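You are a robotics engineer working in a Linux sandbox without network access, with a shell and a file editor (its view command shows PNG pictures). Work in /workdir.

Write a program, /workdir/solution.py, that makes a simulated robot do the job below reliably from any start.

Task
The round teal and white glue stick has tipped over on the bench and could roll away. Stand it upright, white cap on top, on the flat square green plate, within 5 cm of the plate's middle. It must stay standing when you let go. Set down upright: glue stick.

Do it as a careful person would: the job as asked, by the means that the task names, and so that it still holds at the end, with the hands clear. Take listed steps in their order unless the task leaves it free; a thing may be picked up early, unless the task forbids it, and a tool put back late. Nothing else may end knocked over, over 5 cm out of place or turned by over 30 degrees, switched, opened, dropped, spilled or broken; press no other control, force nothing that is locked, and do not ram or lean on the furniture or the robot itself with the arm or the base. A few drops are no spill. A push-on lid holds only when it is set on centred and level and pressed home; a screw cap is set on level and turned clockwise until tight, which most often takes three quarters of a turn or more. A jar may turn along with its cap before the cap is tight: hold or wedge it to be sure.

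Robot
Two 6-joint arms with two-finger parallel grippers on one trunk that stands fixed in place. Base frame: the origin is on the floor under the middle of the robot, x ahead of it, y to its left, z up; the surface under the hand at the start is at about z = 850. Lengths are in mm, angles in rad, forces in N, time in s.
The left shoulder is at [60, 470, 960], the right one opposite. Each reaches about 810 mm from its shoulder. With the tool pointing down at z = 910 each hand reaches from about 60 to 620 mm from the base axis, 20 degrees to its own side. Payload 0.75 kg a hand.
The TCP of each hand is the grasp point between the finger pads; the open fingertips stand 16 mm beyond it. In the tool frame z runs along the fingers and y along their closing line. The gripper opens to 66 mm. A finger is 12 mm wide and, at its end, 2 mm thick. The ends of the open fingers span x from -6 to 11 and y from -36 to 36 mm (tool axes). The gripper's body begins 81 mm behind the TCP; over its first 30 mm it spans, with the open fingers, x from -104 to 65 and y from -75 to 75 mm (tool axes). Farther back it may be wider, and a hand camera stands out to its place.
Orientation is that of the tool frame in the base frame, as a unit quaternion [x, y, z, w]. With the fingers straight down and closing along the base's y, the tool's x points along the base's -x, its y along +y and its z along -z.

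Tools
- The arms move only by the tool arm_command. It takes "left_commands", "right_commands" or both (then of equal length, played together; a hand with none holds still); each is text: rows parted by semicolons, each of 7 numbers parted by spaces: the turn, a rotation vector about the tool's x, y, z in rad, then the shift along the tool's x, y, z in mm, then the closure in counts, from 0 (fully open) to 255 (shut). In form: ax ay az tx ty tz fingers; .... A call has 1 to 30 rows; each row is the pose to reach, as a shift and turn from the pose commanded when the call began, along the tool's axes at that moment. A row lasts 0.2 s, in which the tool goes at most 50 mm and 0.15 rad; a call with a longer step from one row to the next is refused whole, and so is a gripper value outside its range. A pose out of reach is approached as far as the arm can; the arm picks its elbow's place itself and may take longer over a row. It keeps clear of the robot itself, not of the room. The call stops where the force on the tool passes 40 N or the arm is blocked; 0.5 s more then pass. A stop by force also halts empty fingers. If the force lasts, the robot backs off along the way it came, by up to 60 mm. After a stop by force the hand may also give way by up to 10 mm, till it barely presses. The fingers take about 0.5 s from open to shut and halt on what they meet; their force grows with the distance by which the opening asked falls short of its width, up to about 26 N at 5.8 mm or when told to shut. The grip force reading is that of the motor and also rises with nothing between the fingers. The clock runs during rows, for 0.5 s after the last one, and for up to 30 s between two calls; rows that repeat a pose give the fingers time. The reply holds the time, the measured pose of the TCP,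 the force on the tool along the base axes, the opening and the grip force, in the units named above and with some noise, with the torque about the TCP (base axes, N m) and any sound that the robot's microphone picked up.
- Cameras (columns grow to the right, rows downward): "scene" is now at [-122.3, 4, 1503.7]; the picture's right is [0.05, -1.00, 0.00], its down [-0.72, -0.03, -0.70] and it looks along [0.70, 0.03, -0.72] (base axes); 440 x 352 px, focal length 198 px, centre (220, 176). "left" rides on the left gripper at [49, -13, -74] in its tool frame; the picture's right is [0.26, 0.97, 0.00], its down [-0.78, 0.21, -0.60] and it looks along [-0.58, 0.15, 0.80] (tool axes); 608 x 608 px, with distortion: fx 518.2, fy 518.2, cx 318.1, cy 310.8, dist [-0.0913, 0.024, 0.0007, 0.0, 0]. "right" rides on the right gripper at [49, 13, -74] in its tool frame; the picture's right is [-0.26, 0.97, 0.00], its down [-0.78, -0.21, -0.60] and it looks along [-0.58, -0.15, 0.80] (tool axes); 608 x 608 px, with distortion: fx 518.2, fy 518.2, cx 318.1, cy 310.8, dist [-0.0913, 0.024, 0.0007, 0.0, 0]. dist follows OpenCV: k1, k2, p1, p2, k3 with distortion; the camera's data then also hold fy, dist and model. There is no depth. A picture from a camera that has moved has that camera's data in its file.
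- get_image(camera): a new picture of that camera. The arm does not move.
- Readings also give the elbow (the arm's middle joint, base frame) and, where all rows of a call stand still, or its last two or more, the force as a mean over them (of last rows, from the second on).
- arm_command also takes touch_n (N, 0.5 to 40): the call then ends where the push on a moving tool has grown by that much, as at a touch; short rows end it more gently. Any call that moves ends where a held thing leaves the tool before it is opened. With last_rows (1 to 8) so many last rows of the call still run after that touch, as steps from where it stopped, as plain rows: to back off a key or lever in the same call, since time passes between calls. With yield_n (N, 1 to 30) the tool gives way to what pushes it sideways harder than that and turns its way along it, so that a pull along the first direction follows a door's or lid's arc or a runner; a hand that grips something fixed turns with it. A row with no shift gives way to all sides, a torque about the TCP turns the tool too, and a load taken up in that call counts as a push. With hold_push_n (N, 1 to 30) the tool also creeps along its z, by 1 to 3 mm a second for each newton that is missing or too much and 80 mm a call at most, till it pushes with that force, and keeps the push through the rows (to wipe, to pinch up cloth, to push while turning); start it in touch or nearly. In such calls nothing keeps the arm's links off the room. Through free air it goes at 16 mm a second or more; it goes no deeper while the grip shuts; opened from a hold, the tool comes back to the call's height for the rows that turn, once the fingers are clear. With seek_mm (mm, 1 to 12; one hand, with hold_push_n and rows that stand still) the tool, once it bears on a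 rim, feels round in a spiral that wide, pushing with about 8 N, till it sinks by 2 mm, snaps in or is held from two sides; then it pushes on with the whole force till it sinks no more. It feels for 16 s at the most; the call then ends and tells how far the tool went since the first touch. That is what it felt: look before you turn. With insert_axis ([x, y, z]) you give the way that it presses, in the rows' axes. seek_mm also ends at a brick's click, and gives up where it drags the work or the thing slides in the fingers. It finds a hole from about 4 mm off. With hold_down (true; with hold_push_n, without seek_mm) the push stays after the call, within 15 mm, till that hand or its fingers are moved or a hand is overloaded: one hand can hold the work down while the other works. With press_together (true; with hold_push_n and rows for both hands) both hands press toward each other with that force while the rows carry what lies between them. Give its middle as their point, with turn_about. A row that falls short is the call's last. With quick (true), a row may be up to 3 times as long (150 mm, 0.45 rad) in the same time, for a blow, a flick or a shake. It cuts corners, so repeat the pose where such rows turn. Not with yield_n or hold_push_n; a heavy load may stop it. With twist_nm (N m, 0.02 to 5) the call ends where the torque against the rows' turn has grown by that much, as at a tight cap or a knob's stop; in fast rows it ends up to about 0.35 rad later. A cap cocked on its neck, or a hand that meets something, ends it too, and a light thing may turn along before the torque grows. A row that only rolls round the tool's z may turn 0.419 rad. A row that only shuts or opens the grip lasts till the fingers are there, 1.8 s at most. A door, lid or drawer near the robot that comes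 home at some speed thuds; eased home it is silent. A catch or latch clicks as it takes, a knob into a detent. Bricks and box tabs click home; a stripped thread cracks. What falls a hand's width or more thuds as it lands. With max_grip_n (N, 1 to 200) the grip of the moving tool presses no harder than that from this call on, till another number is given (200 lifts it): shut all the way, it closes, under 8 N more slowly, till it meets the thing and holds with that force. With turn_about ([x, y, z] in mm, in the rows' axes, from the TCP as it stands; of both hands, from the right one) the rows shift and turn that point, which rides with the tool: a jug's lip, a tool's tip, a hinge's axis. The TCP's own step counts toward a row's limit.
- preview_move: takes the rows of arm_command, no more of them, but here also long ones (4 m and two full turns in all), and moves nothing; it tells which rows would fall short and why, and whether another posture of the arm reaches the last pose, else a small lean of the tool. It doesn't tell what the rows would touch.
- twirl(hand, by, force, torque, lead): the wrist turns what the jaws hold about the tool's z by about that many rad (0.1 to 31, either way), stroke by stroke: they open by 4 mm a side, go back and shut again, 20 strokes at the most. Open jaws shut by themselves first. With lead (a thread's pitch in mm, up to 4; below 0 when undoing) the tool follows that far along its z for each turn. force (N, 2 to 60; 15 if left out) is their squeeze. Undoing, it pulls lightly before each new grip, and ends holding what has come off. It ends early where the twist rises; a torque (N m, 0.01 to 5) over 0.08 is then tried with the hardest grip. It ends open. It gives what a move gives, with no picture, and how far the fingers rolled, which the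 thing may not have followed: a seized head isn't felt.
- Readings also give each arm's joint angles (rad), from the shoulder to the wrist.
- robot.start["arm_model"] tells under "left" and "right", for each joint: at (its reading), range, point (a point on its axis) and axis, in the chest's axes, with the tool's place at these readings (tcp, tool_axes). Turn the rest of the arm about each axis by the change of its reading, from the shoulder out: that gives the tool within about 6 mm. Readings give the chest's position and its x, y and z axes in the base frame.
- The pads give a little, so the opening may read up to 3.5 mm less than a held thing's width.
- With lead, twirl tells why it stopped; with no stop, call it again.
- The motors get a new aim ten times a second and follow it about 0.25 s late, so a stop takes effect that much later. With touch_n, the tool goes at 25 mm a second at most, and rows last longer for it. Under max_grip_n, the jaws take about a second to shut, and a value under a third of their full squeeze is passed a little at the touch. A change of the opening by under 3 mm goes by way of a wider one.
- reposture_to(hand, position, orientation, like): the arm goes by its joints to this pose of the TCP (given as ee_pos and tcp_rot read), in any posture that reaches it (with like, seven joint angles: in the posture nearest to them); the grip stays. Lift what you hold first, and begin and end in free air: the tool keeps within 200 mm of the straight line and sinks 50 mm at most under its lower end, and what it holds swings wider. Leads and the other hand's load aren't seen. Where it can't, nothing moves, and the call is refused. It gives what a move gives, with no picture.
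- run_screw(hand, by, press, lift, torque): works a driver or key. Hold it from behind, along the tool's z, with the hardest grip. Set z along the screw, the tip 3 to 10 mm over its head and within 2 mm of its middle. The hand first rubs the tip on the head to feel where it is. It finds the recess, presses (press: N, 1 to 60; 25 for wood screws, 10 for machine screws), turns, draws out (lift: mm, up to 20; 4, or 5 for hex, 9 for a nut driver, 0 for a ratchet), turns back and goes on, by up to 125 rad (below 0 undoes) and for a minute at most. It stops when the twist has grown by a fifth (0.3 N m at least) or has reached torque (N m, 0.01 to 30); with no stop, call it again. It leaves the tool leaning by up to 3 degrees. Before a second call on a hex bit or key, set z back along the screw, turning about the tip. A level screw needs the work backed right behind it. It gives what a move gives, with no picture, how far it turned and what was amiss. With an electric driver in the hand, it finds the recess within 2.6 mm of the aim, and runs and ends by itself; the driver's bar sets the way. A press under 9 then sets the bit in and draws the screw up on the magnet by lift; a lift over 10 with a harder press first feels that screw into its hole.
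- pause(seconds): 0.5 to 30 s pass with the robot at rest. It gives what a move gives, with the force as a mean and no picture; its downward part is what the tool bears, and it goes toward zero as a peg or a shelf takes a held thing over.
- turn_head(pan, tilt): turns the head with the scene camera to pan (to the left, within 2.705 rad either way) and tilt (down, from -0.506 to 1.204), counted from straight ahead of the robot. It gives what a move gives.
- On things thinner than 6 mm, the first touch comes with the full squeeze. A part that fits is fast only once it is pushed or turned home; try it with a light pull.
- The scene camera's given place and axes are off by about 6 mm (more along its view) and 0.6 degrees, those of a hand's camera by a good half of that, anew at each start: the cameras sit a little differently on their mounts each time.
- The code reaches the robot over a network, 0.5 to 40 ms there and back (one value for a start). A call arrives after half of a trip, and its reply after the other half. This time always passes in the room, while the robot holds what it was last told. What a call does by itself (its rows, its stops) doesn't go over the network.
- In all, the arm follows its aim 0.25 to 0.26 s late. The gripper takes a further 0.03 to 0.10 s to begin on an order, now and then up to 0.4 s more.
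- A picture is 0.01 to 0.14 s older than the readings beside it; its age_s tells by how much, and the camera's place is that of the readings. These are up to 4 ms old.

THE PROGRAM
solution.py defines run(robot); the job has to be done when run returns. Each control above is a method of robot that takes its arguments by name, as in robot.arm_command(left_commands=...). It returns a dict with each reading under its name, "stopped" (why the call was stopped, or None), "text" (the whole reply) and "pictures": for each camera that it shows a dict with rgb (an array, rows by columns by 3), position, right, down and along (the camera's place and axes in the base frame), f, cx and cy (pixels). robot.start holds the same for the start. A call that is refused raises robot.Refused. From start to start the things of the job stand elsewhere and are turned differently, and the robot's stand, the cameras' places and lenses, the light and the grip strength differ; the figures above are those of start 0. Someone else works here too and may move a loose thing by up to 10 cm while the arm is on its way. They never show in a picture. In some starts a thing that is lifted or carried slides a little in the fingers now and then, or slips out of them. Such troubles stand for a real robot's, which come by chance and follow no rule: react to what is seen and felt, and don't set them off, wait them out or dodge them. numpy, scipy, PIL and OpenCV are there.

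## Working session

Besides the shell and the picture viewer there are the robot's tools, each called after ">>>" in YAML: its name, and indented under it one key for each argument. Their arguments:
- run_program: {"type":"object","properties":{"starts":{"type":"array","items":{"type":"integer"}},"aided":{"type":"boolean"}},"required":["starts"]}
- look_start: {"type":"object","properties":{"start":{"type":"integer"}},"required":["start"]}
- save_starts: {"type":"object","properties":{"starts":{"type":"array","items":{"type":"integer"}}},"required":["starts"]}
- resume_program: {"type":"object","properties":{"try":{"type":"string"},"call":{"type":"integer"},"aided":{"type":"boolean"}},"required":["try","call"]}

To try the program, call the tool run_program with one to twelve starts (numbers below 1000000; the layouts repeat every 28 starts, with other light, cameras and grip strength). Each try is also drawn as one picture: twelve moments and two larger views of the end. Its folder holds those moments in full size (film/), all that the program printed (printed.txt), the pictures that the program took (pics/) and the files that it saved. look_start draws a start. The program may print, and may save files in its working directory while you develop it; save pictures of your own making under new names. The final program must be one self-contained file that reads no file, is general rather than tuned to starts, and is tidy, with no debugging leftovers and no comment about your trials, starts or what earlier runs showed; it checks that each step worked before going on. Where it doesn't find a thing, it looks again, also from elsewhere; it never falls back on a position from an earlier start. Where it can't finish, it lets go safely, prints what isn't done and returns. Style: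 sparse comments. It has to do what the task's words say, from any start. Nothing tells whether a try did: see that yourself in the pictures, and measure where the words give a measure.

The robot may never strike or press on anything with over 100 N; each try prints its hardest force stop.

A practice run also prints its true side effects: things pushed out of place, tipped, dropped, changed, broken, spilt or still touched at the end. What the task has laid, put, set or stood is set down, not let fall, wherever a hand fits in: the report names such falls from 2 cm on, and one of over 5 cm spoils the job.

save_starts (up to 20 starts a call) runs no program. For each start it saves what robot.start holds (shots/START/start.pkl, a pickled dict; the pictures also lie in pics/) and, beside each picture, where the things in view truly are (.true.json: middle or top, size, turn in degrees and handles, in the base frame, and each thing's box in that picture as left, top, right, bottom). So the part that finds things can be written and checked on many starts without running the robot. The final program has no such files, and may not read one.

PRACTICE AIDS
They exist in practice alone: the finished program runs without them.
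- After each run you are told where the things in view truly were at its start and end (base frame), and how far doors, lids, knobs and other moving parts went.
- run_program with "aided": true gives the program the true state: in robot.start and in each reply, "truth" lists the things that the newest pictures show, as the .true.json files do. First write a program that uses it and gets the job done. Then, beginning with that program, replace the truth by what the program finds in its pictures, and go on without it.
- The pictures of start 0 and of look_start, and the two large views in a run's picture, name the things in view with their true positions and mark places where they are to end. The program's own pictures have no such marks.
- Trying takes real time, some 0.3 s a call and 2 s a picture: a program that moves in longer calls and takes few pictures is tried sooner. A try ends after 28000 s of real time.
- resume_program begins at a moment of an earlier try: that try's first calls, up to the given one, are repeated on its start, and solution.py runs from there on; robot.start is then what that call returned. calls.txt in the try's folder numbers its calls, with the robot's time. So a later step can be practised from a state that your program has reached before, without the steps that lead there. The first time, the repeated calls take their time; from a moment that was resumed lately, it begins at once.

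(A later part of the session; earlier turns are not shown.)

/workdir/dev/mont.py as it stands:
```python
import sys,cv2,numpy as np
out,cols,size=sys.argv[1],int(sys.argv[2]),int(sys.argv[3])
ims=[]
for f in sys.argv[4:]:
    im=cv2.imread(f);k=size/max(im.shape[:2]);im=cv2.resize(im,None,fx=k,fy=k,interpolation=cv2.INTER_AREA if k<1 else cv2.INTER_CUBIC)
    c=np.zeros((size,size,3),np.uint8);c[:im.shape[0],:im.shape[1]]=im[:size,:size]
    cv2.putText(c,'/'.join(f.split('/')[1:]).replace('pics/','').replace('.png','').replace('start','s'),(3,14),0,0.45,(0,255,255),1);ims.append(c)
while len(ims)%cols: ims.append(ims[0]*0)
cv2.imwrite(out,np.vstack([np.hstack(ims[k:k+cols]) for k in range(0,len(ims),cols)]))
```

```bash
cd /workdir; for d in runs/007_*; do echo "== $d"; grep -E "SEEN (down|over|touch)|^foot|TOUCH|None" $d/log.txt | sed 's/true//; s/\.0\b//g' | cut -c1-220; done
```

```text
== runs/007_start11
TOUCH 2 4.4 17.2/7.7 14.5/6.9 12.7/7.2 10.3/7.1 7.9/7.5 5.8/6.8 2.6/6.3 0.6/8 0/14.5 0/20.3
SEEN down [428.6 328.1 868. ] [-0.66  0.75 -0.04] y -7.6 z 3.6 s 43.6 lean 26.1 sc 0.64  [[424, 320, 863], [404, 351, 863], 90]
SEEN lift None [[412, 322, 895], [393, 353, 897], 88]
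SEEN over [ 371.2 -132.8  961.5] [ 0.07 -0.02  1.  ] y -2.2 z 5.3 s 47.2 lean 21.6 sc 0.77  [[374, -139, 964], [372, -143, 1000], 7]
plate [ 365.9 -130.6  852. ] None
TOUCH 4 9.6 24.8/4.5 21.8/5.1 19.7/5.7 17/3.9 14.9/5.3 12.2/4.4 9.6/4.3 6.4/5 4.8/4.8 2.2/5.3 0.4/5.3 0.2/5.5 0.1/7 0/10.5 0/10.9
SEEN touch [ 364.1 -131.4  894.9] [-0.01  0.01  1.  ] y -2 z 5.2 s 46.7 lean 21.6 sc 0.82  [[364, -142, 900], [359, -144, 936], 8]
foot [ 364.5 -131.9  848.4] target [ 365.9 -130.6  852. ]
== runs/007_start12
TOUCH 2 3.4 11.2/5.7 9.3/6.6 6.1/5.6 4.5/6.3 1.6/6.8 0.1/9.3 0/15
SEEN down [425.  271.9 861.4] [-0.58  0.81 -0.01] y -6.3 z 8.7 s 45.7 lean 26.1 sc 0.78  [[424, 270, 863], [404, 301, 863], 90]
SEEN over [ 367.3 -155.6  964.7] [0.   0.01 1.  ] y 3 z 6.9 s 47.4 lean 25.2 sc 0.77  [[351, -166, 968], [350, -166, 1004], 2]
plate [ 365.3 -156.6  852. ] None
TOUCH 4 8.9 23.6/3.9 19.8/4.3 17.2/4.8 14.2/4.3 13.6/4.7 10.7/4.7 8.8/4.6 6.1/4.5 3.4/4.3 1.1/3.4 0.2/6.2 0.2/7.9 0.1/7.9 0/10.1
SEEN touch [ 364.9 -159.4  896.2] [0.   0.01 1.  ] y 3.1 z 6.9 s 47.2 lean 25 sc 0.78  [[347, -170, 899], [346, -170, 935], 2]
foot [ 364.8 -160.   849.7] target [ 365.3 -156.6  852. ]
== runs/007_start15
TOUCH 2 4.7 15.7/7.2 12.7/7.4 10.5/7.6 7.1/7.1 5.1/8.3 3.4/8 0.3/8.4 0.1/12.4 0/14.8
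SEEN down [419.2 267.2 860.1] [-0.55  0.83  0.01] y 2 z 6.2 s 49.1 lean 25.5 sc 0.67  [[424, 270, 863], [404, 301, 863], 90]
SEEN over [ 349.7 -128.9  966.7] [-0.01  0.01  1.  ] y 3.3 z 5.1 s 51.2 lean 24.8 sc 0.81  [[359, -121, 964], [359, -122, 1001], 1]
TOUCH 4 9.6 21.5/5.4 18.3/4.1 14.4/4.7 13.9/4.5 10.8/3.7 7.6/4.8 4.3/5.2 2.4/3.7 0.4/5.5 0.2/6.3 0.1/7.6 0.1/9.1 0/10.1
SEEN touch [ 345.  -130.7  898.8] [-0.01  0.02  1.  ] y 3.6 z 5.1 s 51 lean 25.1 sc 0.79  [[355, -123, 898], [355, -123, 935], 0]
foot [ 345.3 -131.4  852.3] target [ 347.  -128.9  852. ]
== runs/007_start5
TOUCH 2 5 17.9/6.8 14.7/7.5 12.7/8 9.4/5.6 7.4/6.4 5.2/6.9 2/7.1 0/9 -0.1/13.2 0/16.1
SEEN down [425.4 220.3 864.3] [-0.51  0.86 -0.01] y 8.8 z 3.9 s 49.8 lean 25.8 sc 0.61  [[424, 220, 863], [404, 251, 863], 90]
SEEN over [ 377.1 -225.9  965.7] [0. 0. 1.] y -1.9 z 2 s 50.6 lean 23.4 sc 0.80  [[393, -219, 965], [396, -219, 1001], 3]
TOUCH 5 9.4 23.3/5.6 20.2/4.4 18.3/4.5 12.6/6.5 10.9/6.1 6.9/3.2 5.7/5.5 3.1/5.8 1/4.7 0.3/6 -0.1/4.2 -0.1/8.8 0/8.7
SEEN touch [ 376.6 -228.2  897.9] [-0.02 -0.01  1.  ] y -2.1 z 2.3 s 50.3 lean 23.2 sc 0.79  [[395, -221, 899], [396, -221, 935], 2]
foot [ 377.7 -227.9  851.4] target [ 376.7 -226.7  852. ]
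== runs/007_start7
TOUCH 2 4.1 13.3/6.2 10.9/5.8 8.3/5.8 5.6/5.7 3.3/5.2 0.9/6 0.1/12.1 0/15.1
SEEN down [476.7 268.2 860.7] [-0.53  0.85  0.04] y 0.2 z 1.4 s 58.2 lean 24.6 sc 0.76  [[474, 270, 863], [454, 301, 863], 90]
SEEN over [ 394.6 -121.6  948.2] [-0.   -0.02  1.  ] y -3.2 z -0 s 59.5 lean 24.2 sc 0.86  [[388, -123, 952], [389, -124, 988], 1]
plate [ 393.1 -125.   852. ] None
TOUCH 4 9.6 23/4.2 20.3/4.8 17.9/4.4 15.5/4.7 12.9/4.6 10.7/5.3 6.3/4.7 4.7/4.2 2.9/3.7 0.4/4.3 -0.1/5.1 0/5.7 0/6.7 0/9
SEEN touch [ 392.1 -125.8  897.5] [-0.02  0.    1.  ] y -3.2 z 0.3 s 59 lean 24.6 sc 0.79  [[385, -126, 899], [385, -126, 935], 1]
foot [ 392.8 -125.8  851. ] target [ 393.1 -125.   852. ]
```

```bash
cd /workdir; sed -n 3,24p runs/007_start11/log.txt | sed 's/true//; s/\.0\b//g' | grep -vE "^   t 1[5-9]|^   t 20" | cut -c1-170; ls runs/007_start11/pics/*.png | xargs -n1 basename | tr '\n' ' '; python3 dev/mont.py pics/m.png 4 390 $(ls runs/007_start11/pics/*_left.png | sed -n '4,8p;10p') $(ls runs/007_start11/pics/*_scene.png | sed -n '3p') $(ls runs/007_start7/pics/*_scene.png | sed -n '3p')
```

```text
survey [ 365.9 -130.6  852. ] (array([412.7, 316.9, 862.5]), array([-0.5,  0.9,  0. ]), np.float64(0.9052453068097431))
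   t 9.9 l [ 405.1  332.8 1034.1] err [-0.   2.8  7.1] [-0.4 -0.6 -0.4] F [1.2 1.  7. ] w 66 q [ 0.21 -0.16  1.9   0.36  1.11  2.18]  []
SEEN hover [427.2 308.7 870.5] [-0.64  0.77 -0.06] y -14.6 z 178.6 s 0.4 lean 22.4 sc 0.96  [[424, 320, 863], [404, 351, 863], 90]
   t 11.6 l [422.1 315.8 940.6] err [-0.1  1.1  5.9] [-0.4 -0.8 -0.2] F [1.5 0.6 6.3] w 66 q [ 0.26 -0.04  2.12  0.45  0.68  2.22]  []
SEEN hover [426.1 319.3 868. ] [-0.66  0.75 -0.05] y -5.9 z 80.6 s 7.2 lean 25.9 sc 0.96  [[424, 320, 863], [404, 351, 863], 90]
   t 13.9 l [423.3 321.7 888.6] err [ 2.2 -2.5  6.5] [-0.8 -0.7 -0.5] F [ 2.7 -1.3  7.7] w 56.1 q [0.25 0.07 2.19 0.56 0.54 2.09]  []
SEEN near [428.1 325.7 868. ] [-0.66  0.75 -0.05] y -6.5 z 22.8 s 35.8 lean 25.6 sc 0.85  [[424, 320, 863], [404, 351, 863], 90]
   t 14.9 l [423.5 321.6 885.9] err [ 2.4 -2.6  6.3] [-0.7 -0.5 -0.3] F [ 1.9 -1.2  6.9] w 56.1 q [0.25 0.07 2.19 0.57 0.53 2.09]  []
TOUCH 2 4.4 17.2/7.7 14.5/6.9 12.7/7.2 10.3/7.1 7.9/7.5 5.8/6.8 2.6/6.3 0.6/8 0/14.5 0/20.3
   t 21.2 l [423.7 322.3 871.3] err [ 2.6 -1.9  7.3] [-0.9 -0.8 -0. ] F [-4.1  3.1 10.1] w 56.2 q [0.24 0.11 2.21 0.64 0.48 2.02]  []
SEEN down [428.6 328.1 868. ] [-0.66  0.75 -0.04] y -7.6 z 3.6 s 43.6 lean 26.1 sc 0.64  [[424, 320, 863], [404, 351, 863], 90]
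   t 22.3 l [423.6 322.4 871.3] err [ 2.5 -1.8  6.3] [-1.  -0.7  0.2] F [-3.2  3.2  6.4] w 56.2 q [0.24 0.11 2.21 0.64 0.48 2.02]  []
   t 23.7 l [421.5 320.3 870.8] err [ 0.4 -3.9  5.8] [-0.7 -0.5 -0.3] F [-4.2 -0.5  6.2] w 23.4 q [0.25 0.11 2.21 0.62 0.49 2.03]  []
SEEN shut [421.9 323.  868.3] [-0.63  0.77 -0.04] y -1.9 z 2.7 s 43.5 lean 25.9 sc 0.60  [[417, 316, 863], [399, 347, 863], 90]
000_left.png 000_right.png 000_scene.png 005_scene.png 007_left.png 010_left.png 012_left.png 024_left.png 028_left.png 030_left.png 033_left.png 034_scene.png 036_left.png 054_left.png 058_left.png 062_scene.png 
```

View /workdir/pics/m.png

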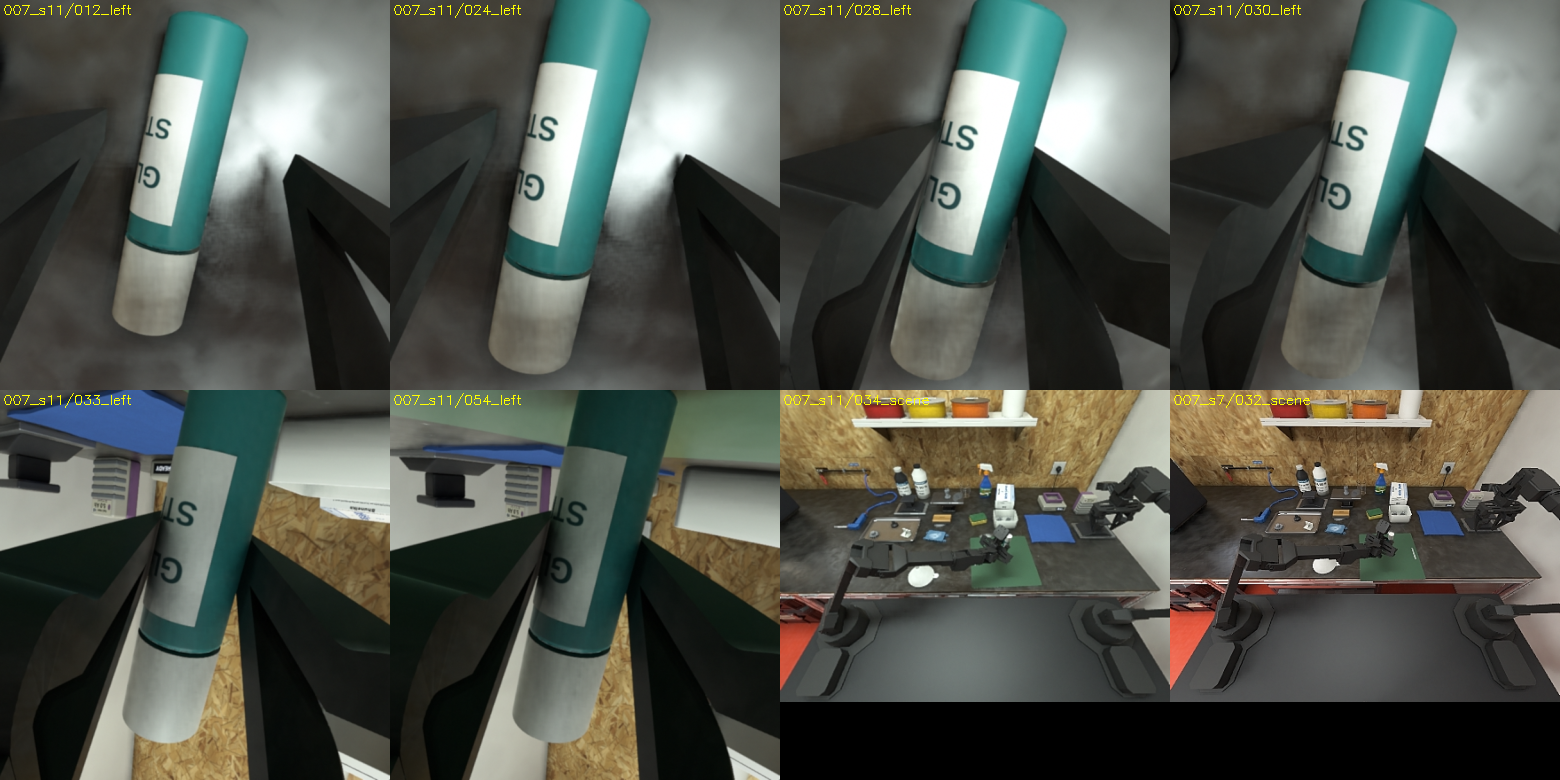

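```bash
cd /workdir; cat dev/build.sh; cat dev/head.py; cat dev/vis.py
```

```text
cd /workdir/dev; cat head.py vis.py arm.py job.py dbg.py > ../solution.py
"""Stands the lying glue stick, cap up, in the middle of the green plate."""
import cv2
import numpy as np
from scipy.optimize import least_squares
from scipy.spatial.transform import Rotation, Slerp

UP = np.array([0.0, 0.0, 1.0])
BENCH_Z = 850.0
PLATE_Z = BENCH_Z + 2.0

# The glue stick, in mm along its axis from the foot.
RADIUS = 12.5
LABEL = (18.0, 60.5)
BODY = 69.3
LENGTH = 98.0
GRIP_AT = 52.0

# The gripper.
OPEN, NARROW, SHUT = 0, 40, 255
TIP = 16.0


def unit(v):
    return v / np.linalg.norm(v, axis=-1, keepdims=True)


def level(v):
    return unit(v * [1.0, 1.0, 0.0])


def heading(angle):
    return np.stack([np.cos(angle), np.sin(angle), np.zeros_like(angle)], -1)


def angle_between(a, b):
    return np.arccos(np.clip(a @ b, -1, 1))


def rot(vector):
    return Rotation.from_rotvec(vector).as_matrix()


def rotvec(matrix):
    return Rotation.from_matrix(matrix).as_rotvec()


def grid(*axes):
    return [a.reshape(-1, 1) for a in np.meshgrid(*axes, indexing="ij")]


class View:
    """One picture with its camera model and colour maps."""

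    def __init__(self, picture):
        self.rgb = np.asarray(picture["rgb"], np.float32)
        self.pos = np.array(picture["position"], float)
        self.axes = np.array([picture[k] for k in ("right", "down", "along")], float)
        self.f = np.array([picture["f"], picture.get("fy", picture["f"])], float)
        self.c = np.array([picture["cx"], picture["cy"]], float)
        self.dist = np.array(picture.get("dist", np.zeros(5)), float)
        self.smooth = cv2.GaussianBlur(self.rgb, (0, 0), 0.5 + self.f[0] / 2000)
        r, g, b = self.smooth.transpose(2, 0, 1)
        self.tealness = (np.minimum(g, b) - r - 0.5 * abs(g - b)) / (g + b + 20)
        self.greenness = (g - np.maximum(r, b)) / (g + 10)

    def project(self, points):
        d = (points - self.pos) @ self.axes.T
        x, y = (d[..., k] / np.maximum(d[..., 2], 1) for k in (0, 1))
        k1, k2, p1, p2, k3 = self.dist
        r2 = np.minimum(x * x + y * y, 2)
        gain = 1 + r2 * (k1 + r2 * (k2 + r2 * k3))
        u = x * gain + 2 * p1 * x * y + p2 * (r2 + 2 * x * x)
        v = y * gain + 2 * p2 * x * y + p1 * (r2 + 2 * y * y)
        return np.stack([u, v], -1) * self.f + self.c

    def on_plane(self, pixels, z):
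        """Where the pixels' rays meet the height z."""
        matrix = np.array([[self.f[0], 0, self.c[0]], [0, self.f[1], self.c[1]], [0, 0, 1]])
        flat = cv2.undistortPoints(np.array(pixels, float).reshape(-1, 1, 2), matrix, self.dist)[:, 0]
        rays = np.column_stack([flat, np.ones(len(flat))]) @ self.axes
        return self.pos + rays * ((z - self.pos[2]) / np.minimum(rays[:, 2:], -1e-3))

    def scale(self, point):
        """Pixels per mm at a point."""
        return self.f[0] / max((point - self.pos) @ self.axes[2], 20)

    def shows(self, pixels, margin=2):
        size = np.array(self.rgb.shape[1::-1])
        return np.all((pixels > margin) & (pixels < size - 1 - margin), -1)

    @staticmethod
    def sample(image, pixels):
        count = pixels.size // 2
        table = np.resize(pixels.astype(np.float32), (-(-count // 1000), 1000, 2))
        values = cv2.remap(image, table, None, cv2.INTER_LINEAR, borderMode=cv2.BORDER_REPLICATE)
        return values.reshape(-1, *image.shape[2:])[:count].reshape(pixels.shape[:-1] + image.shape[2:])


class Stick:
    """A pose of the glue stick: the middle of its foot and the way to its cap."""

    def __init__(self, foot, axis, score=0.0):
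        self.foot, self.axis, self.score = foot, axis, score

    def at(self, distance):
        return self.foot + distance * self.axis

    def carried(self, p, R):
        """From the frame of a tool at p, R to the base frame."""
        return Stick(p + R @ self.foot, R @ self.axis)

    def held_by(self, p, R):
        """From the base frame to the frame of a tool at p, R."""
        return Stick(R.T @ (self.foot - p), R.T @ self.axis)

    @property
    def middle(self):
        return self.at(LENGTH / 2)

    @property
    def standing(self):
        return self.axis[2] > 0.8


class StickFinder:
    """Scores poses of the stick by colour, then fits the best to the edges of a close picture."""

    TEAL, EITHER, WHITE, OUTSIDE = range(4)

    def __init__(self, view, blob):
        self.view = view
        strength = np.percentile(view.tealness[blob], 80)
        self.teal = np.clip((view.tealness / strength - 0.15) / 0.4, 0, 1).astype(np.float32)
        low, high = view.smooth.min(2), view.smooth.max(2)
        bright = np.clip((low / np.median(view.smooth[..., 1][blob]) - 0.65) / 0.3, 0, 1)
        self.white = (bright * np.clip((0.38 - (high - low) / (high + 10)) / 0.15, 0, 1)).astype(np.float32)

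    def frame(self, foot, axis):
        """Radial ways toward and across the camera, and the camera's distance from and along the axis."""
        d = self.view.pos - foot
        along = np.sum(d * axis, -1, keepdims=True)
        d = d - along * axis
        toward = unit(d)
        return toward, np.cross(axis, toward), np.linalg.norm(d, axis=-1, keepdims=True), along

    def colour_scores(self, feet, axes):
        view = self.view
        gap = max(2.0, 1.3 / view.scale(feet.mean(0)))
        zones = [((2, 6, 10, 14), self.TEAL, 1.0), ((63, 66.5), self.TEAL, 1.0),
                 ((21, 30, 40, 50, 58), self.EITHER, 0.6), ((73, 80, 88, 96), self.WHITE, 1.0)]
        rows = [(s, RADIUS * np.cos(a), RADIUS * np.sin(a), kind, weight)
                for places, kind, weight in zones for s in places for a in (-1.0, -0.35, 0.35, 1.0)]
        rows += [(s, 0, side * (RADIUS + gap), self.OUTSIDE, 0.8)
                 for s in np.linspace(4, LENGTH - 4, 10) for side in (-1, 1)]
        s, near, across, kind, weight = np.array(rows).T
        toward, side, _, along = self.frame(feet, axes)
        points = (feet[:, None] + s[:, None] * axes[:, None]
                  + near[:, None] * toward[:, None] + across[:, None] * side[:, None])
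        ends = [feet - gap * axes + np.sign(along) * RADIUS * toward,
                feet + (LENGTH + gap) * axes + np.sign(LENGTH - along) * RADIUS * toward]
        pixels = view.project(np.concatenate([points, np.stack(ends, 1)], 1))
        kind, weight = np.r_[kind, self.OUTSIDE, self.OUTSIDE], np.r_[weight, 4, 3]
        teal, white = view.sample(self.teal, pixels), view.sample(self.white, pixels)
        match = np.select([kind == self.TEAL, kind == self.EITHER, kind == self.WHITE],
                          [teal, np.minimum(teal + white, 1), white * (1 - teal)], (1 - teal) * (1 - 0.4 * white))
        return np.where(view.shows(pixels), match, 0.7) @ weight / weight.sum()

    def search(self, feet, axes, keep=1):
        """The best few of these poses that differ from each other."""
        scores = self.colour_scores(feet, axes)
        found = []
        for _ in range(keep):
            k = np.argmax(scores)
            found.append(Stick(feet[k], axes[k], scores[k]))
            scores[(axes @ axes[k] > 0.98) & (np.linalg.norm(feet - feet[k], axis=1) < 15)] = 0
        return found

    def outline_table(self, stick):
        """Rows of distance, radius, angle, share of the rim's angle, way out along the axis, inner and outer colour."""
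        along = self.frame(stick.foot, stick.axis)[3][0]
        rows = []
        for side in (-1, 1):
            for s in np.arange(3, BODY - 1, 2.5):
                inner = self.EITHER if LABEL[0] - 2 < s < LABEL[1] + 2 else self.TEAL
                rows.append((s, RADIUS, 0, side, 0, inner, self.OUTSIDE))
            for s in np.arange(BODY + 2, LENGTH - 2, 2.5):
                rows.append((s, RADIUS, 0, side, 0, self.WHITE, self.OUTSIDE))
        for share in np.linspace(-0.65, 0.65, 13):
            rows.append((0.3, RADIUS - 0.3, np.pi * (along < 0), share, -1, self.TEAL, self.OUTSIDE))
            rows.append((LENGTH - 0.3, RADIUS - 0.3, np.pi * (along > LENGTH), share, 1, self.WHITE, self.OUTSIDE))
            rows.append((BODY, RADIUS, 0, share, 1, self.TEAL, self.WHITE))
            rows.append((LABEL[0], RADIUS, 0, share, 1, self.TEAL, self.WHITE))
            rows.append((LABEL[1], RADIUS, 0, share, -1, self.TEAL, self.WHITE))
        return np.array(rows)

    def outline(self, stick, table, slide=0.0, turn=0.0):
        toward, side, distance, _ = self.frame(stick.foot, stick.axis)
        radius = table[:, 1:2]
        angle = table[:, 2:3] + table[:, 3:4] * np.arccos(np.minimum(radius / distance, 1)) + turn
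        radial = np.cos(angle) * toward + np.sin(angle) * side
        return self.view.project(stick.at(table[:, :1] + slide) + radius * radial)

    def edges(self, stick, table, reach):
        """For each outline point the likeliest edge on its normal: place, normal and strength."""
        view, way, inner, outer = self.view, table[:, 4:5], table[:, 5:6], table[:, 6:7]
        pixels = self.outline(stick, table)
        lengthwise = self.outline(stick, table, slide=1.0) - pixels
        tangent = np.where(way != 0, self.outline(stick, table, turn=0.05) - pixels, lengthwise)
        outward = np.where(way != 0, way * lengthwise, pixels - view.project(stick.at(table[:, :1])))
        normal = unit(tangent[:, ::-1] * [1, -1] + 1e-9)
        normal *= np.where(np.sum(normal * outward, 1, keepdims=True) < 0, -1, 1)
        offsets = np.arange(-reach, reach + 0.1, 0.5)

        def read(image, shift):
            return view.sample(image, pixels[:, None] + normal[:, None] * (offsets[:, None] + shift))

        depth = max(2.5, 0.6 * view.scale(stick.middle))
        teal_in, white_in = np.maximum(read(self.teal, -depth), read(self.teal, -2 * depth)), read(self.white, -depth)
        match = np.select([inner == self.TEAL, inner == self.WHITE], [teal_in, white_in], np.maximum(teal_in, white_in))
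        match *= (1 - read(self.teal, depth)) * np.where(outer == self.WHITE, read(self.white, depth), 1)
        step = np.linalg.norm(read(view.rgb, 1) - read(view.rgb, -1), axis=-1)
        peak = step >= np.maximum(np.roll(step, 1, 1), np.roll(step, -1, 1))
        strength = peak * match * step / (step + 25) * view.shows(pixels, 6)[:, None]
        best = np.argmax(strength * (1 - 0.4 * (offsets / reach) ** 2), 1)
        return pixels + normal * offsets[best, None], normal, strength[np.arange(len(best)), best]

    def fit(self, stick, prior):
        """Moves a pose onto the edges; its score becomes the share of the outline that was met."""
        for reach in (4.0, 3.0, 2.0, 1.2, 1.0):
            start, scale = stick, self.view.scale(stick.middle)
            table = self.outline_table(start)
            hits, normal, strength = self.edges(start, table, max(2, round(reach * scale)))
            toward, side, _, _ = self.frame(start.foot, start.axis)

            def moved(x):
                axis = unit(start.axis + (x[3] * toward + x[4] * side) / 50)
                return Stick(start.middle + x[:3] - axis * LENGTH / 2, axis)

            def misses(pose):
                return np.sum((self.outline(pose, table) - hits) * normal, 1) / max(0.6, 0.15 * reach * scale)

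            def residuals(x):
                miss = misses(moved(x))
                robust = np.sign(miss) * np.sqrt(strength * np.log1p(miss ** 2))
                return np.concatenate([robust, 0.02 * x, prior(moved(x))])

            stick = moved(least_squares(residuals, np.zeros(5), max_nfev=12).x)
        always_there = ~np.isin(table[:, 0], LABEL) | (table[:, 4] == 0)
        counted = always_there & self.view.shows(self.outline(stick, table), 6)
        met = (abs(misses(stick)) < 2.2) & (strength > 0.15)
        stick.score = (met & counted).sum() / max(counted.sum(), 0.6 * always_there.sum())
        return stick


def teal_blobs(view):
    """Masks of the largest teal patches."""
    strong = max(0.11, 0.55 * np.percentile(view.tealness, 99.99))
    count, labels, stats, _ = cv2.connectedComponentsWithStats((view.tealness > strong).astype(np.uint8))
    weights = np.bincount(labels.ravel(), np.clip(view.tealness - 0.1, 0, 1).ravel() ** 2, count)
    smallest = (view.f[0] / 130) ** 2
    order = [k for k in np.argsort(-weights) if k and stats[k, cv2.CC_STAT_AREA] >= smallest]
    return [labels == k for k in order[:3] if weights[k] > 0.1 * weights[order[0]]]


def resting_poses(view, blob, close):
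    """Lying and standing poses that could show this teal patch."""
    centre = np.argwhere(blob).mean(0)[::-1]
    heights = (-12, -4, 4, 12) if close else (0,)
    yaw, s, across, lift = grid(np.radians(np.arange(0, 360, 7.5)), np.arange(8, 67, 4.0), np.arange(-9, 10, 3.0), heights)
    axes = heading(yaw[:, 0])
    spots = {h: view.on_plane(centre, BENCH_Z + RADIUS + h)[0] for h in heights}
    feet = np.array([spots[h] for h in lift[:, 0]]) - s * axes + across * np.cross(UP, axes)
    yield feet, axes
    if view.pos[2] > PLATE_Z + LENGTH:
        spots = np.array([view.on_plane(centre, PLATE_Z + h)[0] for h in np.arange(4, 70, 4.0)])
        out = level(spots[0] - view.pos)
        k, across, lift = grid(np.arange(len(spots)), np.arange(-10, 11, 2.0), heights)
        feet = spots[k[:, 0]] + 0.8 * RADIUS * out + across * np.cross(UP, out)
        feet[:, 2] = PLATE_Z
        feet += (view.pos - feet) * lift / (view.pos[2] - PLATE_Z)
        yield feet, np.tile(UP, (len(feet), 1))


def find_stick(view, close):
    """The stick at rest on the bench or plate, or None. A close picture is fitted to its edges."""
    found = []
    for blob in teal_blobs(view):
        finder = StickFinder(view, blob)
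        for feet, axes in resting_poses(view, blob, close):
            if np.linalg.norm(feet[0, :2]) < 1100:
                found += [(stick, finder) for stick in finder.search(feet, axes, 3 if close else 1)]
    found.sort(key=lambda pair: -pair[0].score)
    found = [pair for pair in found[:5] if pair[0].score > max(0.6, found[0][0].score - 0.1)]
    if not found:
        return None
    if not close:
        return found[0][0]
    fits = []
    for guess, finder in found:
        if guess.standing:
            stick = finder.fit(guess, lambda pose: pose.axis[:2] / 0.05)
        else:
            stick = finder.fit(guess, lambda pose: pose.axis[2:] / 0.05)
        stick.score = (stick.score + finder.colour_scores(stick.foot[None], stick.axis[None])[0]) / 2
        fits.append(stick)
    best = max(fits, key=lambda stick: stick.score)
    return best if best.score > 0.65 else None


def find_stick_by_hand(view, R, expected, held):
    """The stick near its expected pose before or between the fingers of a tool turned by R, or None."""
    blobs = teal_blobs(view)
    if not blobs:
        return None
    finder = StickFinder(view, blobs[0])
    across = unit(R[:, 1] - (R[:, 1] @ expected.axis) * expected.axis)
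    ahead = np.cross(across, expected.axis)
    pitches = np.arange(-48, 49, 6) if held else (-7, 0, 7)
    shifts = (-2.5, 0, 2.5) if held else np.arange(-12, 13, 3.0)
    pitch, slide, depth, shift = grid(np.radians(pitches), np.arange(-36, 37, 3.0), np.arange(-15, 16, 5.0), shifts)
    axes = np.cos(pitch) * expected.axis + np.sin(pitch) * ahead
    feet = expected.at(GRIP_AT) + depth * ahead + shift * across - (GRIP_AT + slide) * axes

    def prior(pose):
        return [pose.axis @ R[:, 1] / 0.03 * held]

    best = max((finder.fit(guess, prior) for guess in finder.search(feet, axes, 4)), key=lambda stick: stick.score)
    return best if best.score > 0.45 else None


def find_plate(view):
    """The middle of the green square, or None if too little of it shows."""
    green = ((view.greenness > 0.08) & (view.tealness < 0.08)).astype(np.uint8)
    _, labels, stats, _ = cv2.connectedComponentsWithStats(cv2.morphologyEx(green, cv2.MORPH_OPEN, np.ones((3, 3))))
    areas = stats[1:, cv2.CC_STAT_AREA]
    if not len(areas):
        return None
    pixels = np.argwhere(np.isin(labels, 1 + np.flatnonzero(areas > 0.12 * areas.max())))[:, ::-1]
    points = view.on_plane(pixels, PLATE_Z)[:, :2].astype(np.float32)
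    centre, sides, _ = cv2.minAreaRect(points)
    square = 150 < min(sides) and max(sides) < min(450, 1.1 * min(sides))
    if not square or cv2.contourArea(cv2.convexHull(points)) < 0.8 * sides[0] * sides[1]:
        return None
    return np.array([*centre, PLATE_Z])
```

```bash
cd /workdir; cat dev/arm.py; cat dev/job.py; cat dev/dbg.py; cat dev/T.py; cat dev/t3.py; ls runs
```

```text
class Arm:
    """One arm: its kinematics, its last readings and the pose that it was last told (aim)."""

    JOINTS = [0, 1, 3, 4, 5, 6]

    def __init__(self, robot, hand):
        self.robot, self.hand = robot, hand
        model = robot.start["arm_model"][hand]
        points = np.array(model["point"])
        upper = points[3] - points[1]
        self.limits = np.array(model["range"])[self.JOINTS]
        self.shoulder = points[1] + robot.start["chest position"]
        self.sign = np.sign(model["axis"][0][2])
        self.crook = np.arctan2(upper @ np.cross(model["axis"][1], UP), upper[2]) - model["at"][1]
        self.links = np.linalg.norm([upper, points[5] - points[3], model["tcp"] - points[5]], axis=1)
        self.closure = OPEN
        self.read(robot.start)
        self.aim_p, self.aim_R = self.p, self.R

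    def read(self, reply):
        self.p = np.array(reply[self.hand + "_ee_pos"], float)
        self.R = Rotation.from_quat(reply[self.hand + "_tcp_rot"]).as_matrix()
        self.width = reply[self.hand + "_gripper_width"]
        self.push = reply[self.hand + "_contact_force"][2]

    def look(self):
        return View(self.robot.get_image(camera=self.hand)["pictures"][self.hand])

    @property
    def holding(self):
        return abs(self.width - 2 * RADIUS) < 7

    def chain(self, q):
        """Elbow, wrist, TCP and the tool's turn at these joint angles."""
        waist = rot(self.sign * q[0] * UP)
        forearm = waist @ rot([0, q[1] + q[2], 0])
        R = forearm @ Rotation.from_euler("ZYZ", [self.sign * q[3], q[4], self.sign * q[5]]).as_matrix()
        elbow = self.shoulder + self.links[0] * (waist @ rot([0, q[1] + self.crook, 0]))[:, 2]
        wrist = elbow + self.links[1] * forearm[:, 2]
        return elbow, wrist, wrist + self.links[2] * R[:, 2], R

    def joints(self, p, R):
        """Joint angles for a pose, elbow up and wrist bent as at the start; out of reach the arm is straight."""
        upper, fore, hand = self.links
        w = p - hand * R[:, 2] - self.shoulder
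        bend = np.arccos(np.clip((w @ w - upper ** 2 - fore ** 2) / (2 * upper * fore), -1, 1))
        lean = np.arctan2(np.hypot(w[0], w[1]), w[2]) - np.arctan2(fore * np.sin(bend), upper + fore * np.cos(bend))
        bearing = np.arctan2(w[1], w[0])
        W = (rot(bearing * UP) @ rot([0, lean + bend, 0])).T @ R
        return np.array([self.sign * bearing, lean - self.crook, bend + self.crook,
                         self.sign * np.arctan2(W[1, 2], W[0, 2]), np.arccos(np.clip(W[2, 2], -1, 1)),
                         self.sign * np.arctan2(W[2, 1], -W[2, 0])])

    def slack(self, p, R):
        """How far a pose is from the joints' limits, a straight elbow and a straight wrist, in rad."""
        q = self.joints(p, R)
        return min(np.min(q - self.limits[:, 0]), np.min(self.limits[:, 1] - q), q[2] - self.crook - 0.25, q[4] - 0.1)

    def play(self, poses, closures=None, **options):
        """Sends the poses as rows. Returns why the arm stopped early, or None."""
        closures = closures or [self.closure] * len(poses)
        for first in range(0, len(poses), 30):
            part = list(zip(poses, closures))[first:first + 30]
            rows = [(*rotvec(self.aim_R.T @ R), *(self.aim_R.T @ (p - self.aim_p)), closure) for (p, R), closure in part]
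            text = "; ".join(("%.4f " * 6 + "%d") % row for row in rows)
            reply = self.robot.arm_command(**{self.hand + "_commands": text}, **options)
            self.read(reply)
            (self.aim_p, self.aim_R), self.closure = part[-1]
            dbg_move(self, reply)
            if reply["stopped"]:
                self.aim_p, self.aim_R = self.p, self.R
                return reply["stopped"]
        return None

    def straight(self, p, R, step=20.0, **options):
        return self.play(spaced(line((self.aim_p, self.aim_R), (p, R)), step), **options)

    def shift(self, way, step=20.0, **options):
        return self.straight(self.aim_p + way, self.aim_R, step, **options)

    def settle_on(self, p, R, step=8.0, **options):
        """Goes straight to a pose, making up for how far the soft arm now rests from its aim."""
        return self.straight(p + self.aim_p - self.p, self.aim_R @ self.R.T @ R, step, **options)

    def touch_down(self, lowest):
        """Sinks in small steps till the tool stalls on something, then eases off. False if it got down to lowest.

        The joints' friction swamps a light touch in the force reading, so the stall is what counts.
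        """
        step, states = 2.5, [(self.p[2], self.push)]
        while self.p[2] > lowest:
            if self.shift(-step * UP):
                return False
            states.append((self.p[2], self.push))
            for back in range(2, min(len(states), 6)):
                height, push = states[-1 - back]
                lost = back * step - (height - self.p[2])
                if height - self.p[2] < 0.35 * back * step and (self.push - push > 6 or lost > 9):
                    dbg('TOUCH', back, round(lost, 1), ' '.join('%.1f/%.1f' % (z - self.p[2], f) for z, f in states))
                    self.shift(lost * UP)
                    return True
        return False

    def grip(self, *closures):
        return self.play([(self.aim_p, self.aim_R)] * len(closures), list(closures))

    def route(self, start, goal, floor):
        """Poses that rise to the height floor, cross there by the joints and come down on the goal."""
        def raised(p, R):
            return np.array([p[0], p[1], max(p[2], floor)]), R

        first, last = self.joints(*raised(*start)), self.joints(*raised(*goal))
        crossing = [raised(*self.chain(q)[2:]) for q in np.linspace(first, last, 40)[1:-1]]
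        return line(start, raised(*start)) + crossing + line(raised(*goal), goal)

    def travel(self, goal, floor):
        return self.play(spaced(self.route((self.aim_p, self.aim_R), goal, floor), 35.0))


def line(start, goal):
    turn = rotvec(start[1].T @ goal[1])
    return [(start[0] + t * (goal[0] - start[0]), start[1] @ rot(t * turn)) for t in np.linspace(0, 1, 8)]


def spaced(poses, step, turn=0.135):
    """Rows along a way of poses, each at most step mm and turn rad long."""
    places, turns = np.array([p for p, _ in poses]), Rotation.from_matrix([R for _, R in poses])
    sizes = np.maximum(np.linalg.norm(np.diff(places, axis=0), axis=1) / step, (turns[:-1].inv() * turns[1:]).magnitude() / turn)
    marks = np.r_[0, np.cumsum(sizes + 1e-6)]
    rows = np.linspace(0, marks[-1], int(np.ceil(marks[-1])) + 1)[1:]
    points = np.column_stack([np.interp(rows, marks, column) for column in places.T])
    return list(zip(points, Slerp(marks, turns)(rows).as_matrix()))


def frame_of(axis, ahead):
    ahead = unit(ahead - (ahead @ axis) * axis)
    return np.column_stack([axis, ahead, np.cross(axis, ahead)])


def hold_for(lean, sense, lying):
    """The stick in the tool's frame, for a hand that leans toward its cap (sense 1) or its foot (sense -1)."""
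    axis = -sense * np.array([np.cos(lean), 0, np.sin(lean)])
    depth = TIP + (6 * np.sin(lean) - RADIUS) / np.cos(lean) if lying else 0.0
    return Stick(depth * UP - GRIP_AT * axis, axis)


def tool_pose(hold, stick, ahead):
    """The tool's pose that brings the held stick to a pose, with the fingers reaching across it toward ahead."""
    R = frame_of(stick.axis, ahead) @ frame_of(hold.axis, UP).T
    return stick.at(GRIP_AT) - R @ hold.at(GRIP_AT), R


class Job:
    FLOOR = BENCH_Z + 150

    def __init__(self, robot):
        self.robot = robot
        self.arms = [Arm(robot, hand) for hand in ("left", "right")]
        self.plate = None

    def scene(self):
        return View(self.robot.get_image(camera="scene")["pictures"]["scene"])

    def park(self, arm):
        goal = arm.shoulder + [270, 0, 140], np.diag([-1.0, 1.0, -1.0])
        if np.linalg.norm(arm.aim_p - goal[0]) > 30:
            arm.travel(goal, BENCH_Z + 200)

    def survey(self):
        for arm in self.arms:
            self.park(arm)
        self.robot.turn_head(pan=0.0, tilt=0.85)
        view = self.scene()
        self.plate = find_plate(view)
        return find_stick(view, False)

    def standing_pose(self, arm, hold):
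        best = None
        out = level(self.plate - arm.shoulder)
        for short in (0, 8, 16, 24, 60, 90, 120):
            stick = Stick(self.plate - short * out, UP)
            for swing in np.radians(np.arange(-80, 81, 10)):
                p, R = tool_pose(hold, stick, rot(swing * UP) @ out)
                slack = min(arm.slack(p, R), arm.slack(p + 90 * UP, R))
                cost = short / 20 + abs(swing + 0.15 * arm.sign) + 6 * max(0, 0.25 - slack)
                if slack > 0.05 and (best is None or cost < best[0]):
                    best = cost, stick, rot(swing * UP) @ out
        return best

    def pick(self, arm, stick):
        hold = hold_for(np.radians(25), 1, True)
        p, R = tool_pose(hold, stick, -UP)
        arm.travel((p + 160 * UP + 10 * stick.axis, R), self.FLOOR)
        for _ in range(5):
            stick = find_stick(arm.look(), True)
            dbg_seen('hover', arm, stick)
            if stick is None:
                return None
            p, R = tool_pose(hold, stick, -UP)
            off = p - arm.p
            if -off[2] < 80 and np.linalg.norm(off[:2]) < 10 and np.linalg.norm(rotvec(R @ arm.R.T)) < 0.1:
                break
            arm.travel((p + 60 * UP, R), p[2] + 60)
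        else:
            return None
        arm.closure = NARROW
        arm.straight(p + 10 * UP + (arm.aim_p - arm.p) * [1, 1, 0], arm.aim_R @ arm.R.T @ R, 10)
        stick = find_stick_by_hand(arm.look(), arm.R, stick, False)
        dbg_seen('near', arm, stick)
        if stick is None:
            return None
        p, R = tool_pose(hold, stick, -UP)
        arm.touch_down(p[2] - 15)
        stick = find_stick_by_hand(arm.look(), arm.R, stick, False)
        dbg_seen('down', arm, stick)
        if stick is None:
            return None
        arm.shift(1 * UP)
        arm.grip(SHUT)
        stick = find_stick_by_hand(arm.look(), arm.R, hold.carried(arm.p, arm.R), True)
        dbg_seen('shut', arm, stick)
        if stick is None or not arm.holding:
            return None
        return stick.held_by(arm.p, arm.R)

    def in_hand(self, arm, hold, tag):
        if not arm.holding:
            return None
        stick = find_stick_by_hand(arm.look(), arm.R, hold.carried(arm.p, arm.R), True)
        dbg_seen(tag, arm, stick)
        return hold if stick is None else stick.held_by(arm.p, arm.R)

    def put(self, arm, hold):
        arm.shift(50 * UP, 15)
        hold = self.in_hand(arm, hold, 'lift')
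        if hold is None:
            return False
        _, target, ahead = self.standing_pose(arm, hold)
        p, R = tool_pose(hold, target, ahead)
        arm.travel((p + 60 * UP, R), self.FLOOR)
        hold = self.in_hand(arm, hold, 'over')
        if hold is None:
            return False
        plate = find_plate(self.scene())
        dbg('plate', self.plate, plate)
        if plate is not None and np.linalg.norm(plate - self.plate) > 15:
            self.plate = plate
            _, target, ahead = self.standing_pose(arm, hold)
            p, R = tool_pose(hold, target, ahead)
            arm.travel((p + 60 * UP, R), p[2] + 60)
        p, R = tool_pose(hold, target, ahead)
        arm.settle_on(p + 22 * UP, R)
        hold = self.in_hand(arm, hold, 'low')
        if hold is None:
            return False
        p, R = tool_pose(hold, target, ahead)
        arm.touch_down(p[2] - 25)
        hold = self.in_hand(arm, hold, 'touch')
        stick = hold.carried(arm.p, arm.R)
        dbg('foot', stick.foot, 'target', target.foot)
        arm.grip(170, 160, 150, 140, 120, 90, 50, OPEN)
        arm.shift(-75 * arm.R[:, 2], 10)
        stick = find_stick_by_hand(arm.look(), arm.R, stick, False)
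        dbg_seen('back', arm, stick)
        return stick is not None

    def run(self):
        arm = self.arms[0]
        for attempt in range(4):
            stick = self.survey()
            dbg('survey', self.plate, stick and (stick.middle, stick.axis, stick.score))
            if stick is None:
                return
            hold = self.pick(arm, stick)
            if hold is not None and self.put(arm, hold):
                break
            arm.closure = OPEN
            arm.shift(30 * UP)
        stick = self.survey()
        dbg('end', self.plate, stick and (stick.foot, stick.axis, stick.score))


def run(robot):
    Job(robot).run()

np.set_printoptions(precision=1, suppress=True, linewidth=200)
_LAST = {}
_LOG = open('log.txt', 'w')
def dbg(*a):
    print(*a, file=_LOG, flush=True)
def dbg_move(arm, r):
    dbg('   t', r['time'], arm.hand[0], arm.p, 'err', arm.p - arm.aim_p, np.degrees(rotvec(arm.R @ arm.aim_R.T)), 'F', np.array(r[arm.hand + '_contact_force']), 'w', arm.width,
        'q', np.array2string(np.array(r[arm.hand + '_joint angles'])[arm.JOINTS], precision=2), (r['stopped'] or '')[:75], [l for l in r['text'].split('\n') if 'sound' in l])
def dbg_seen(tag, arm, st):
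    T = {o['name']: o for o in _LAST.get('truth') or []}
    tr = [T[n]['centre'] for n in ('glue stick', 'glue stick cap') if n in T] + [T[n]['tilt'] for n in ('glue stick',) if n in T]
    if st is None:
        return dbg('SEEN', tag, None, tr)
    h = st.held_by(arm.p, arm.R); s = -h.foot[0] / h.axis[0]; q = h.at(s)
    dbg('SEEN', tag, st.at(46.5), np.array2string(st.axis, precision=2), 'y %.1f z %.1f s %.1f lean %.1f sc %.2f' % (q[1], q[2], s, np.degrees(np.arctan2(-h.axis[2], -h.axis[0])), st.score), 'true', tr)
class _Spy:
    def __init__(s, r): s._r = r
    def __getattr__(s, n): return getattr(s._r, n)
    def get_image(s, **k):
        r = s._r.get_image(**k); _LAST.update(r); return r
_run = run
def run(robot):
    _run(_Spy(robot))
import json,pickle,glob,time,sys,os
exec(open('/workdir/dev/head.py').read());exec(open('/workdir/dev/vis.py').read())
np.set_printoptions(precision=2,suppress=True,linewidth=170)
def load(f):
    p=json.load(open(f.replace('.png','.json')));p['rgb']=cv2.imread(f)[...,::-1];return p
def toolpose(v,hand='left'):
    k=1 if hand=='left' else -1
    C=np.array([[0.2556*k,0.9668,0],[-0.7765,0.2053*k,-0.5957],[-0.5759,0.1523*k,0.8032]])
    U,_,V=np.linalg.svd(C);R=v.axes.T@(U@V);return v.pos-R@[49,-13*k,-74],R
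def draw(v,st):
    im=v.rgb[...,::-1].astype(np.uint8).copy()
    if st is not None:
        F=StickFinder(v,teal_blobs(v)[0]);t=F.outline_table(st)
        for a in F.outline(st,t): cv2.circle(im,(int(a[0]*16),int(a[1]*16)),20,(0,0,255),-1,cv2.LINE_AA,4)
    return im
def intool(st,p,R):
    f,u=R.T@(st.foot-p),R.T@st.axis;s=-f[0]/u[0];q=f+s*u
    return 'y %.1f z %.1f s %.1f tilt %.1f yaw %.1f sc %.2f'%(q[1],q[2],s,np.degrees(np.arctan2(-u[2],-u[0])),np.degrees(u[1]),st.score)
from T import *
for i in range(28):
    s=pickle.load(open(f'../shots/{i}/start.pkl','rb'));T={}
    for c in('scene','left'): T.update({o['name']:o for o in json.load(open(f'../shots/{i}/pics/000_{c}.true.json'))['things']})
    c=np.array(T['glue stick']['centre']);yaw=123 if i!=6 else 116;line=f'{i:2d}'
    for cam in('scene','left'):
        v=View(s['pictures'][cam]);t=time.time();st=find_stick(v,cam!='scene')
        line+=f' | {cam} '+('None' if st is None else f"{(st.at(46.5)-c).round()} {'STAND' if st.standing else ''} {np.degrees(np.arctan2(st.axis[1],st.axis[0]))-yaw:.0f} sc {st.score:.2f}")+f' {time.time()-t:.1f}s'
    pl=find_plate(View(s['pictures']['scene']))
    print(line,'| plate',None if pl is None else (pl-T['smooth build plate']['centre'])[:2].round())
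for f in sorted(glob.glob('../runs/004_start0/pics/*left.png'))[1:]:
    v=View(load(f));p,R=toolpose(v);n=int(os.path.basename(f)[:3]);t=time.time()
    st=find_held_stick(v,p,R) if 24<n<44 else find_stick(v,True)
    print(n,None if st is None else intool(st,p,R),round(time.time()-t,1))
003_start0
004_start0
005_start1
005_start2
006_start10
006_start3
006_start4
006_start5
006_start6
006_start7
006_start8
006_start9
007_start11
007_start12
007_start15
007_start5
007_start7
```

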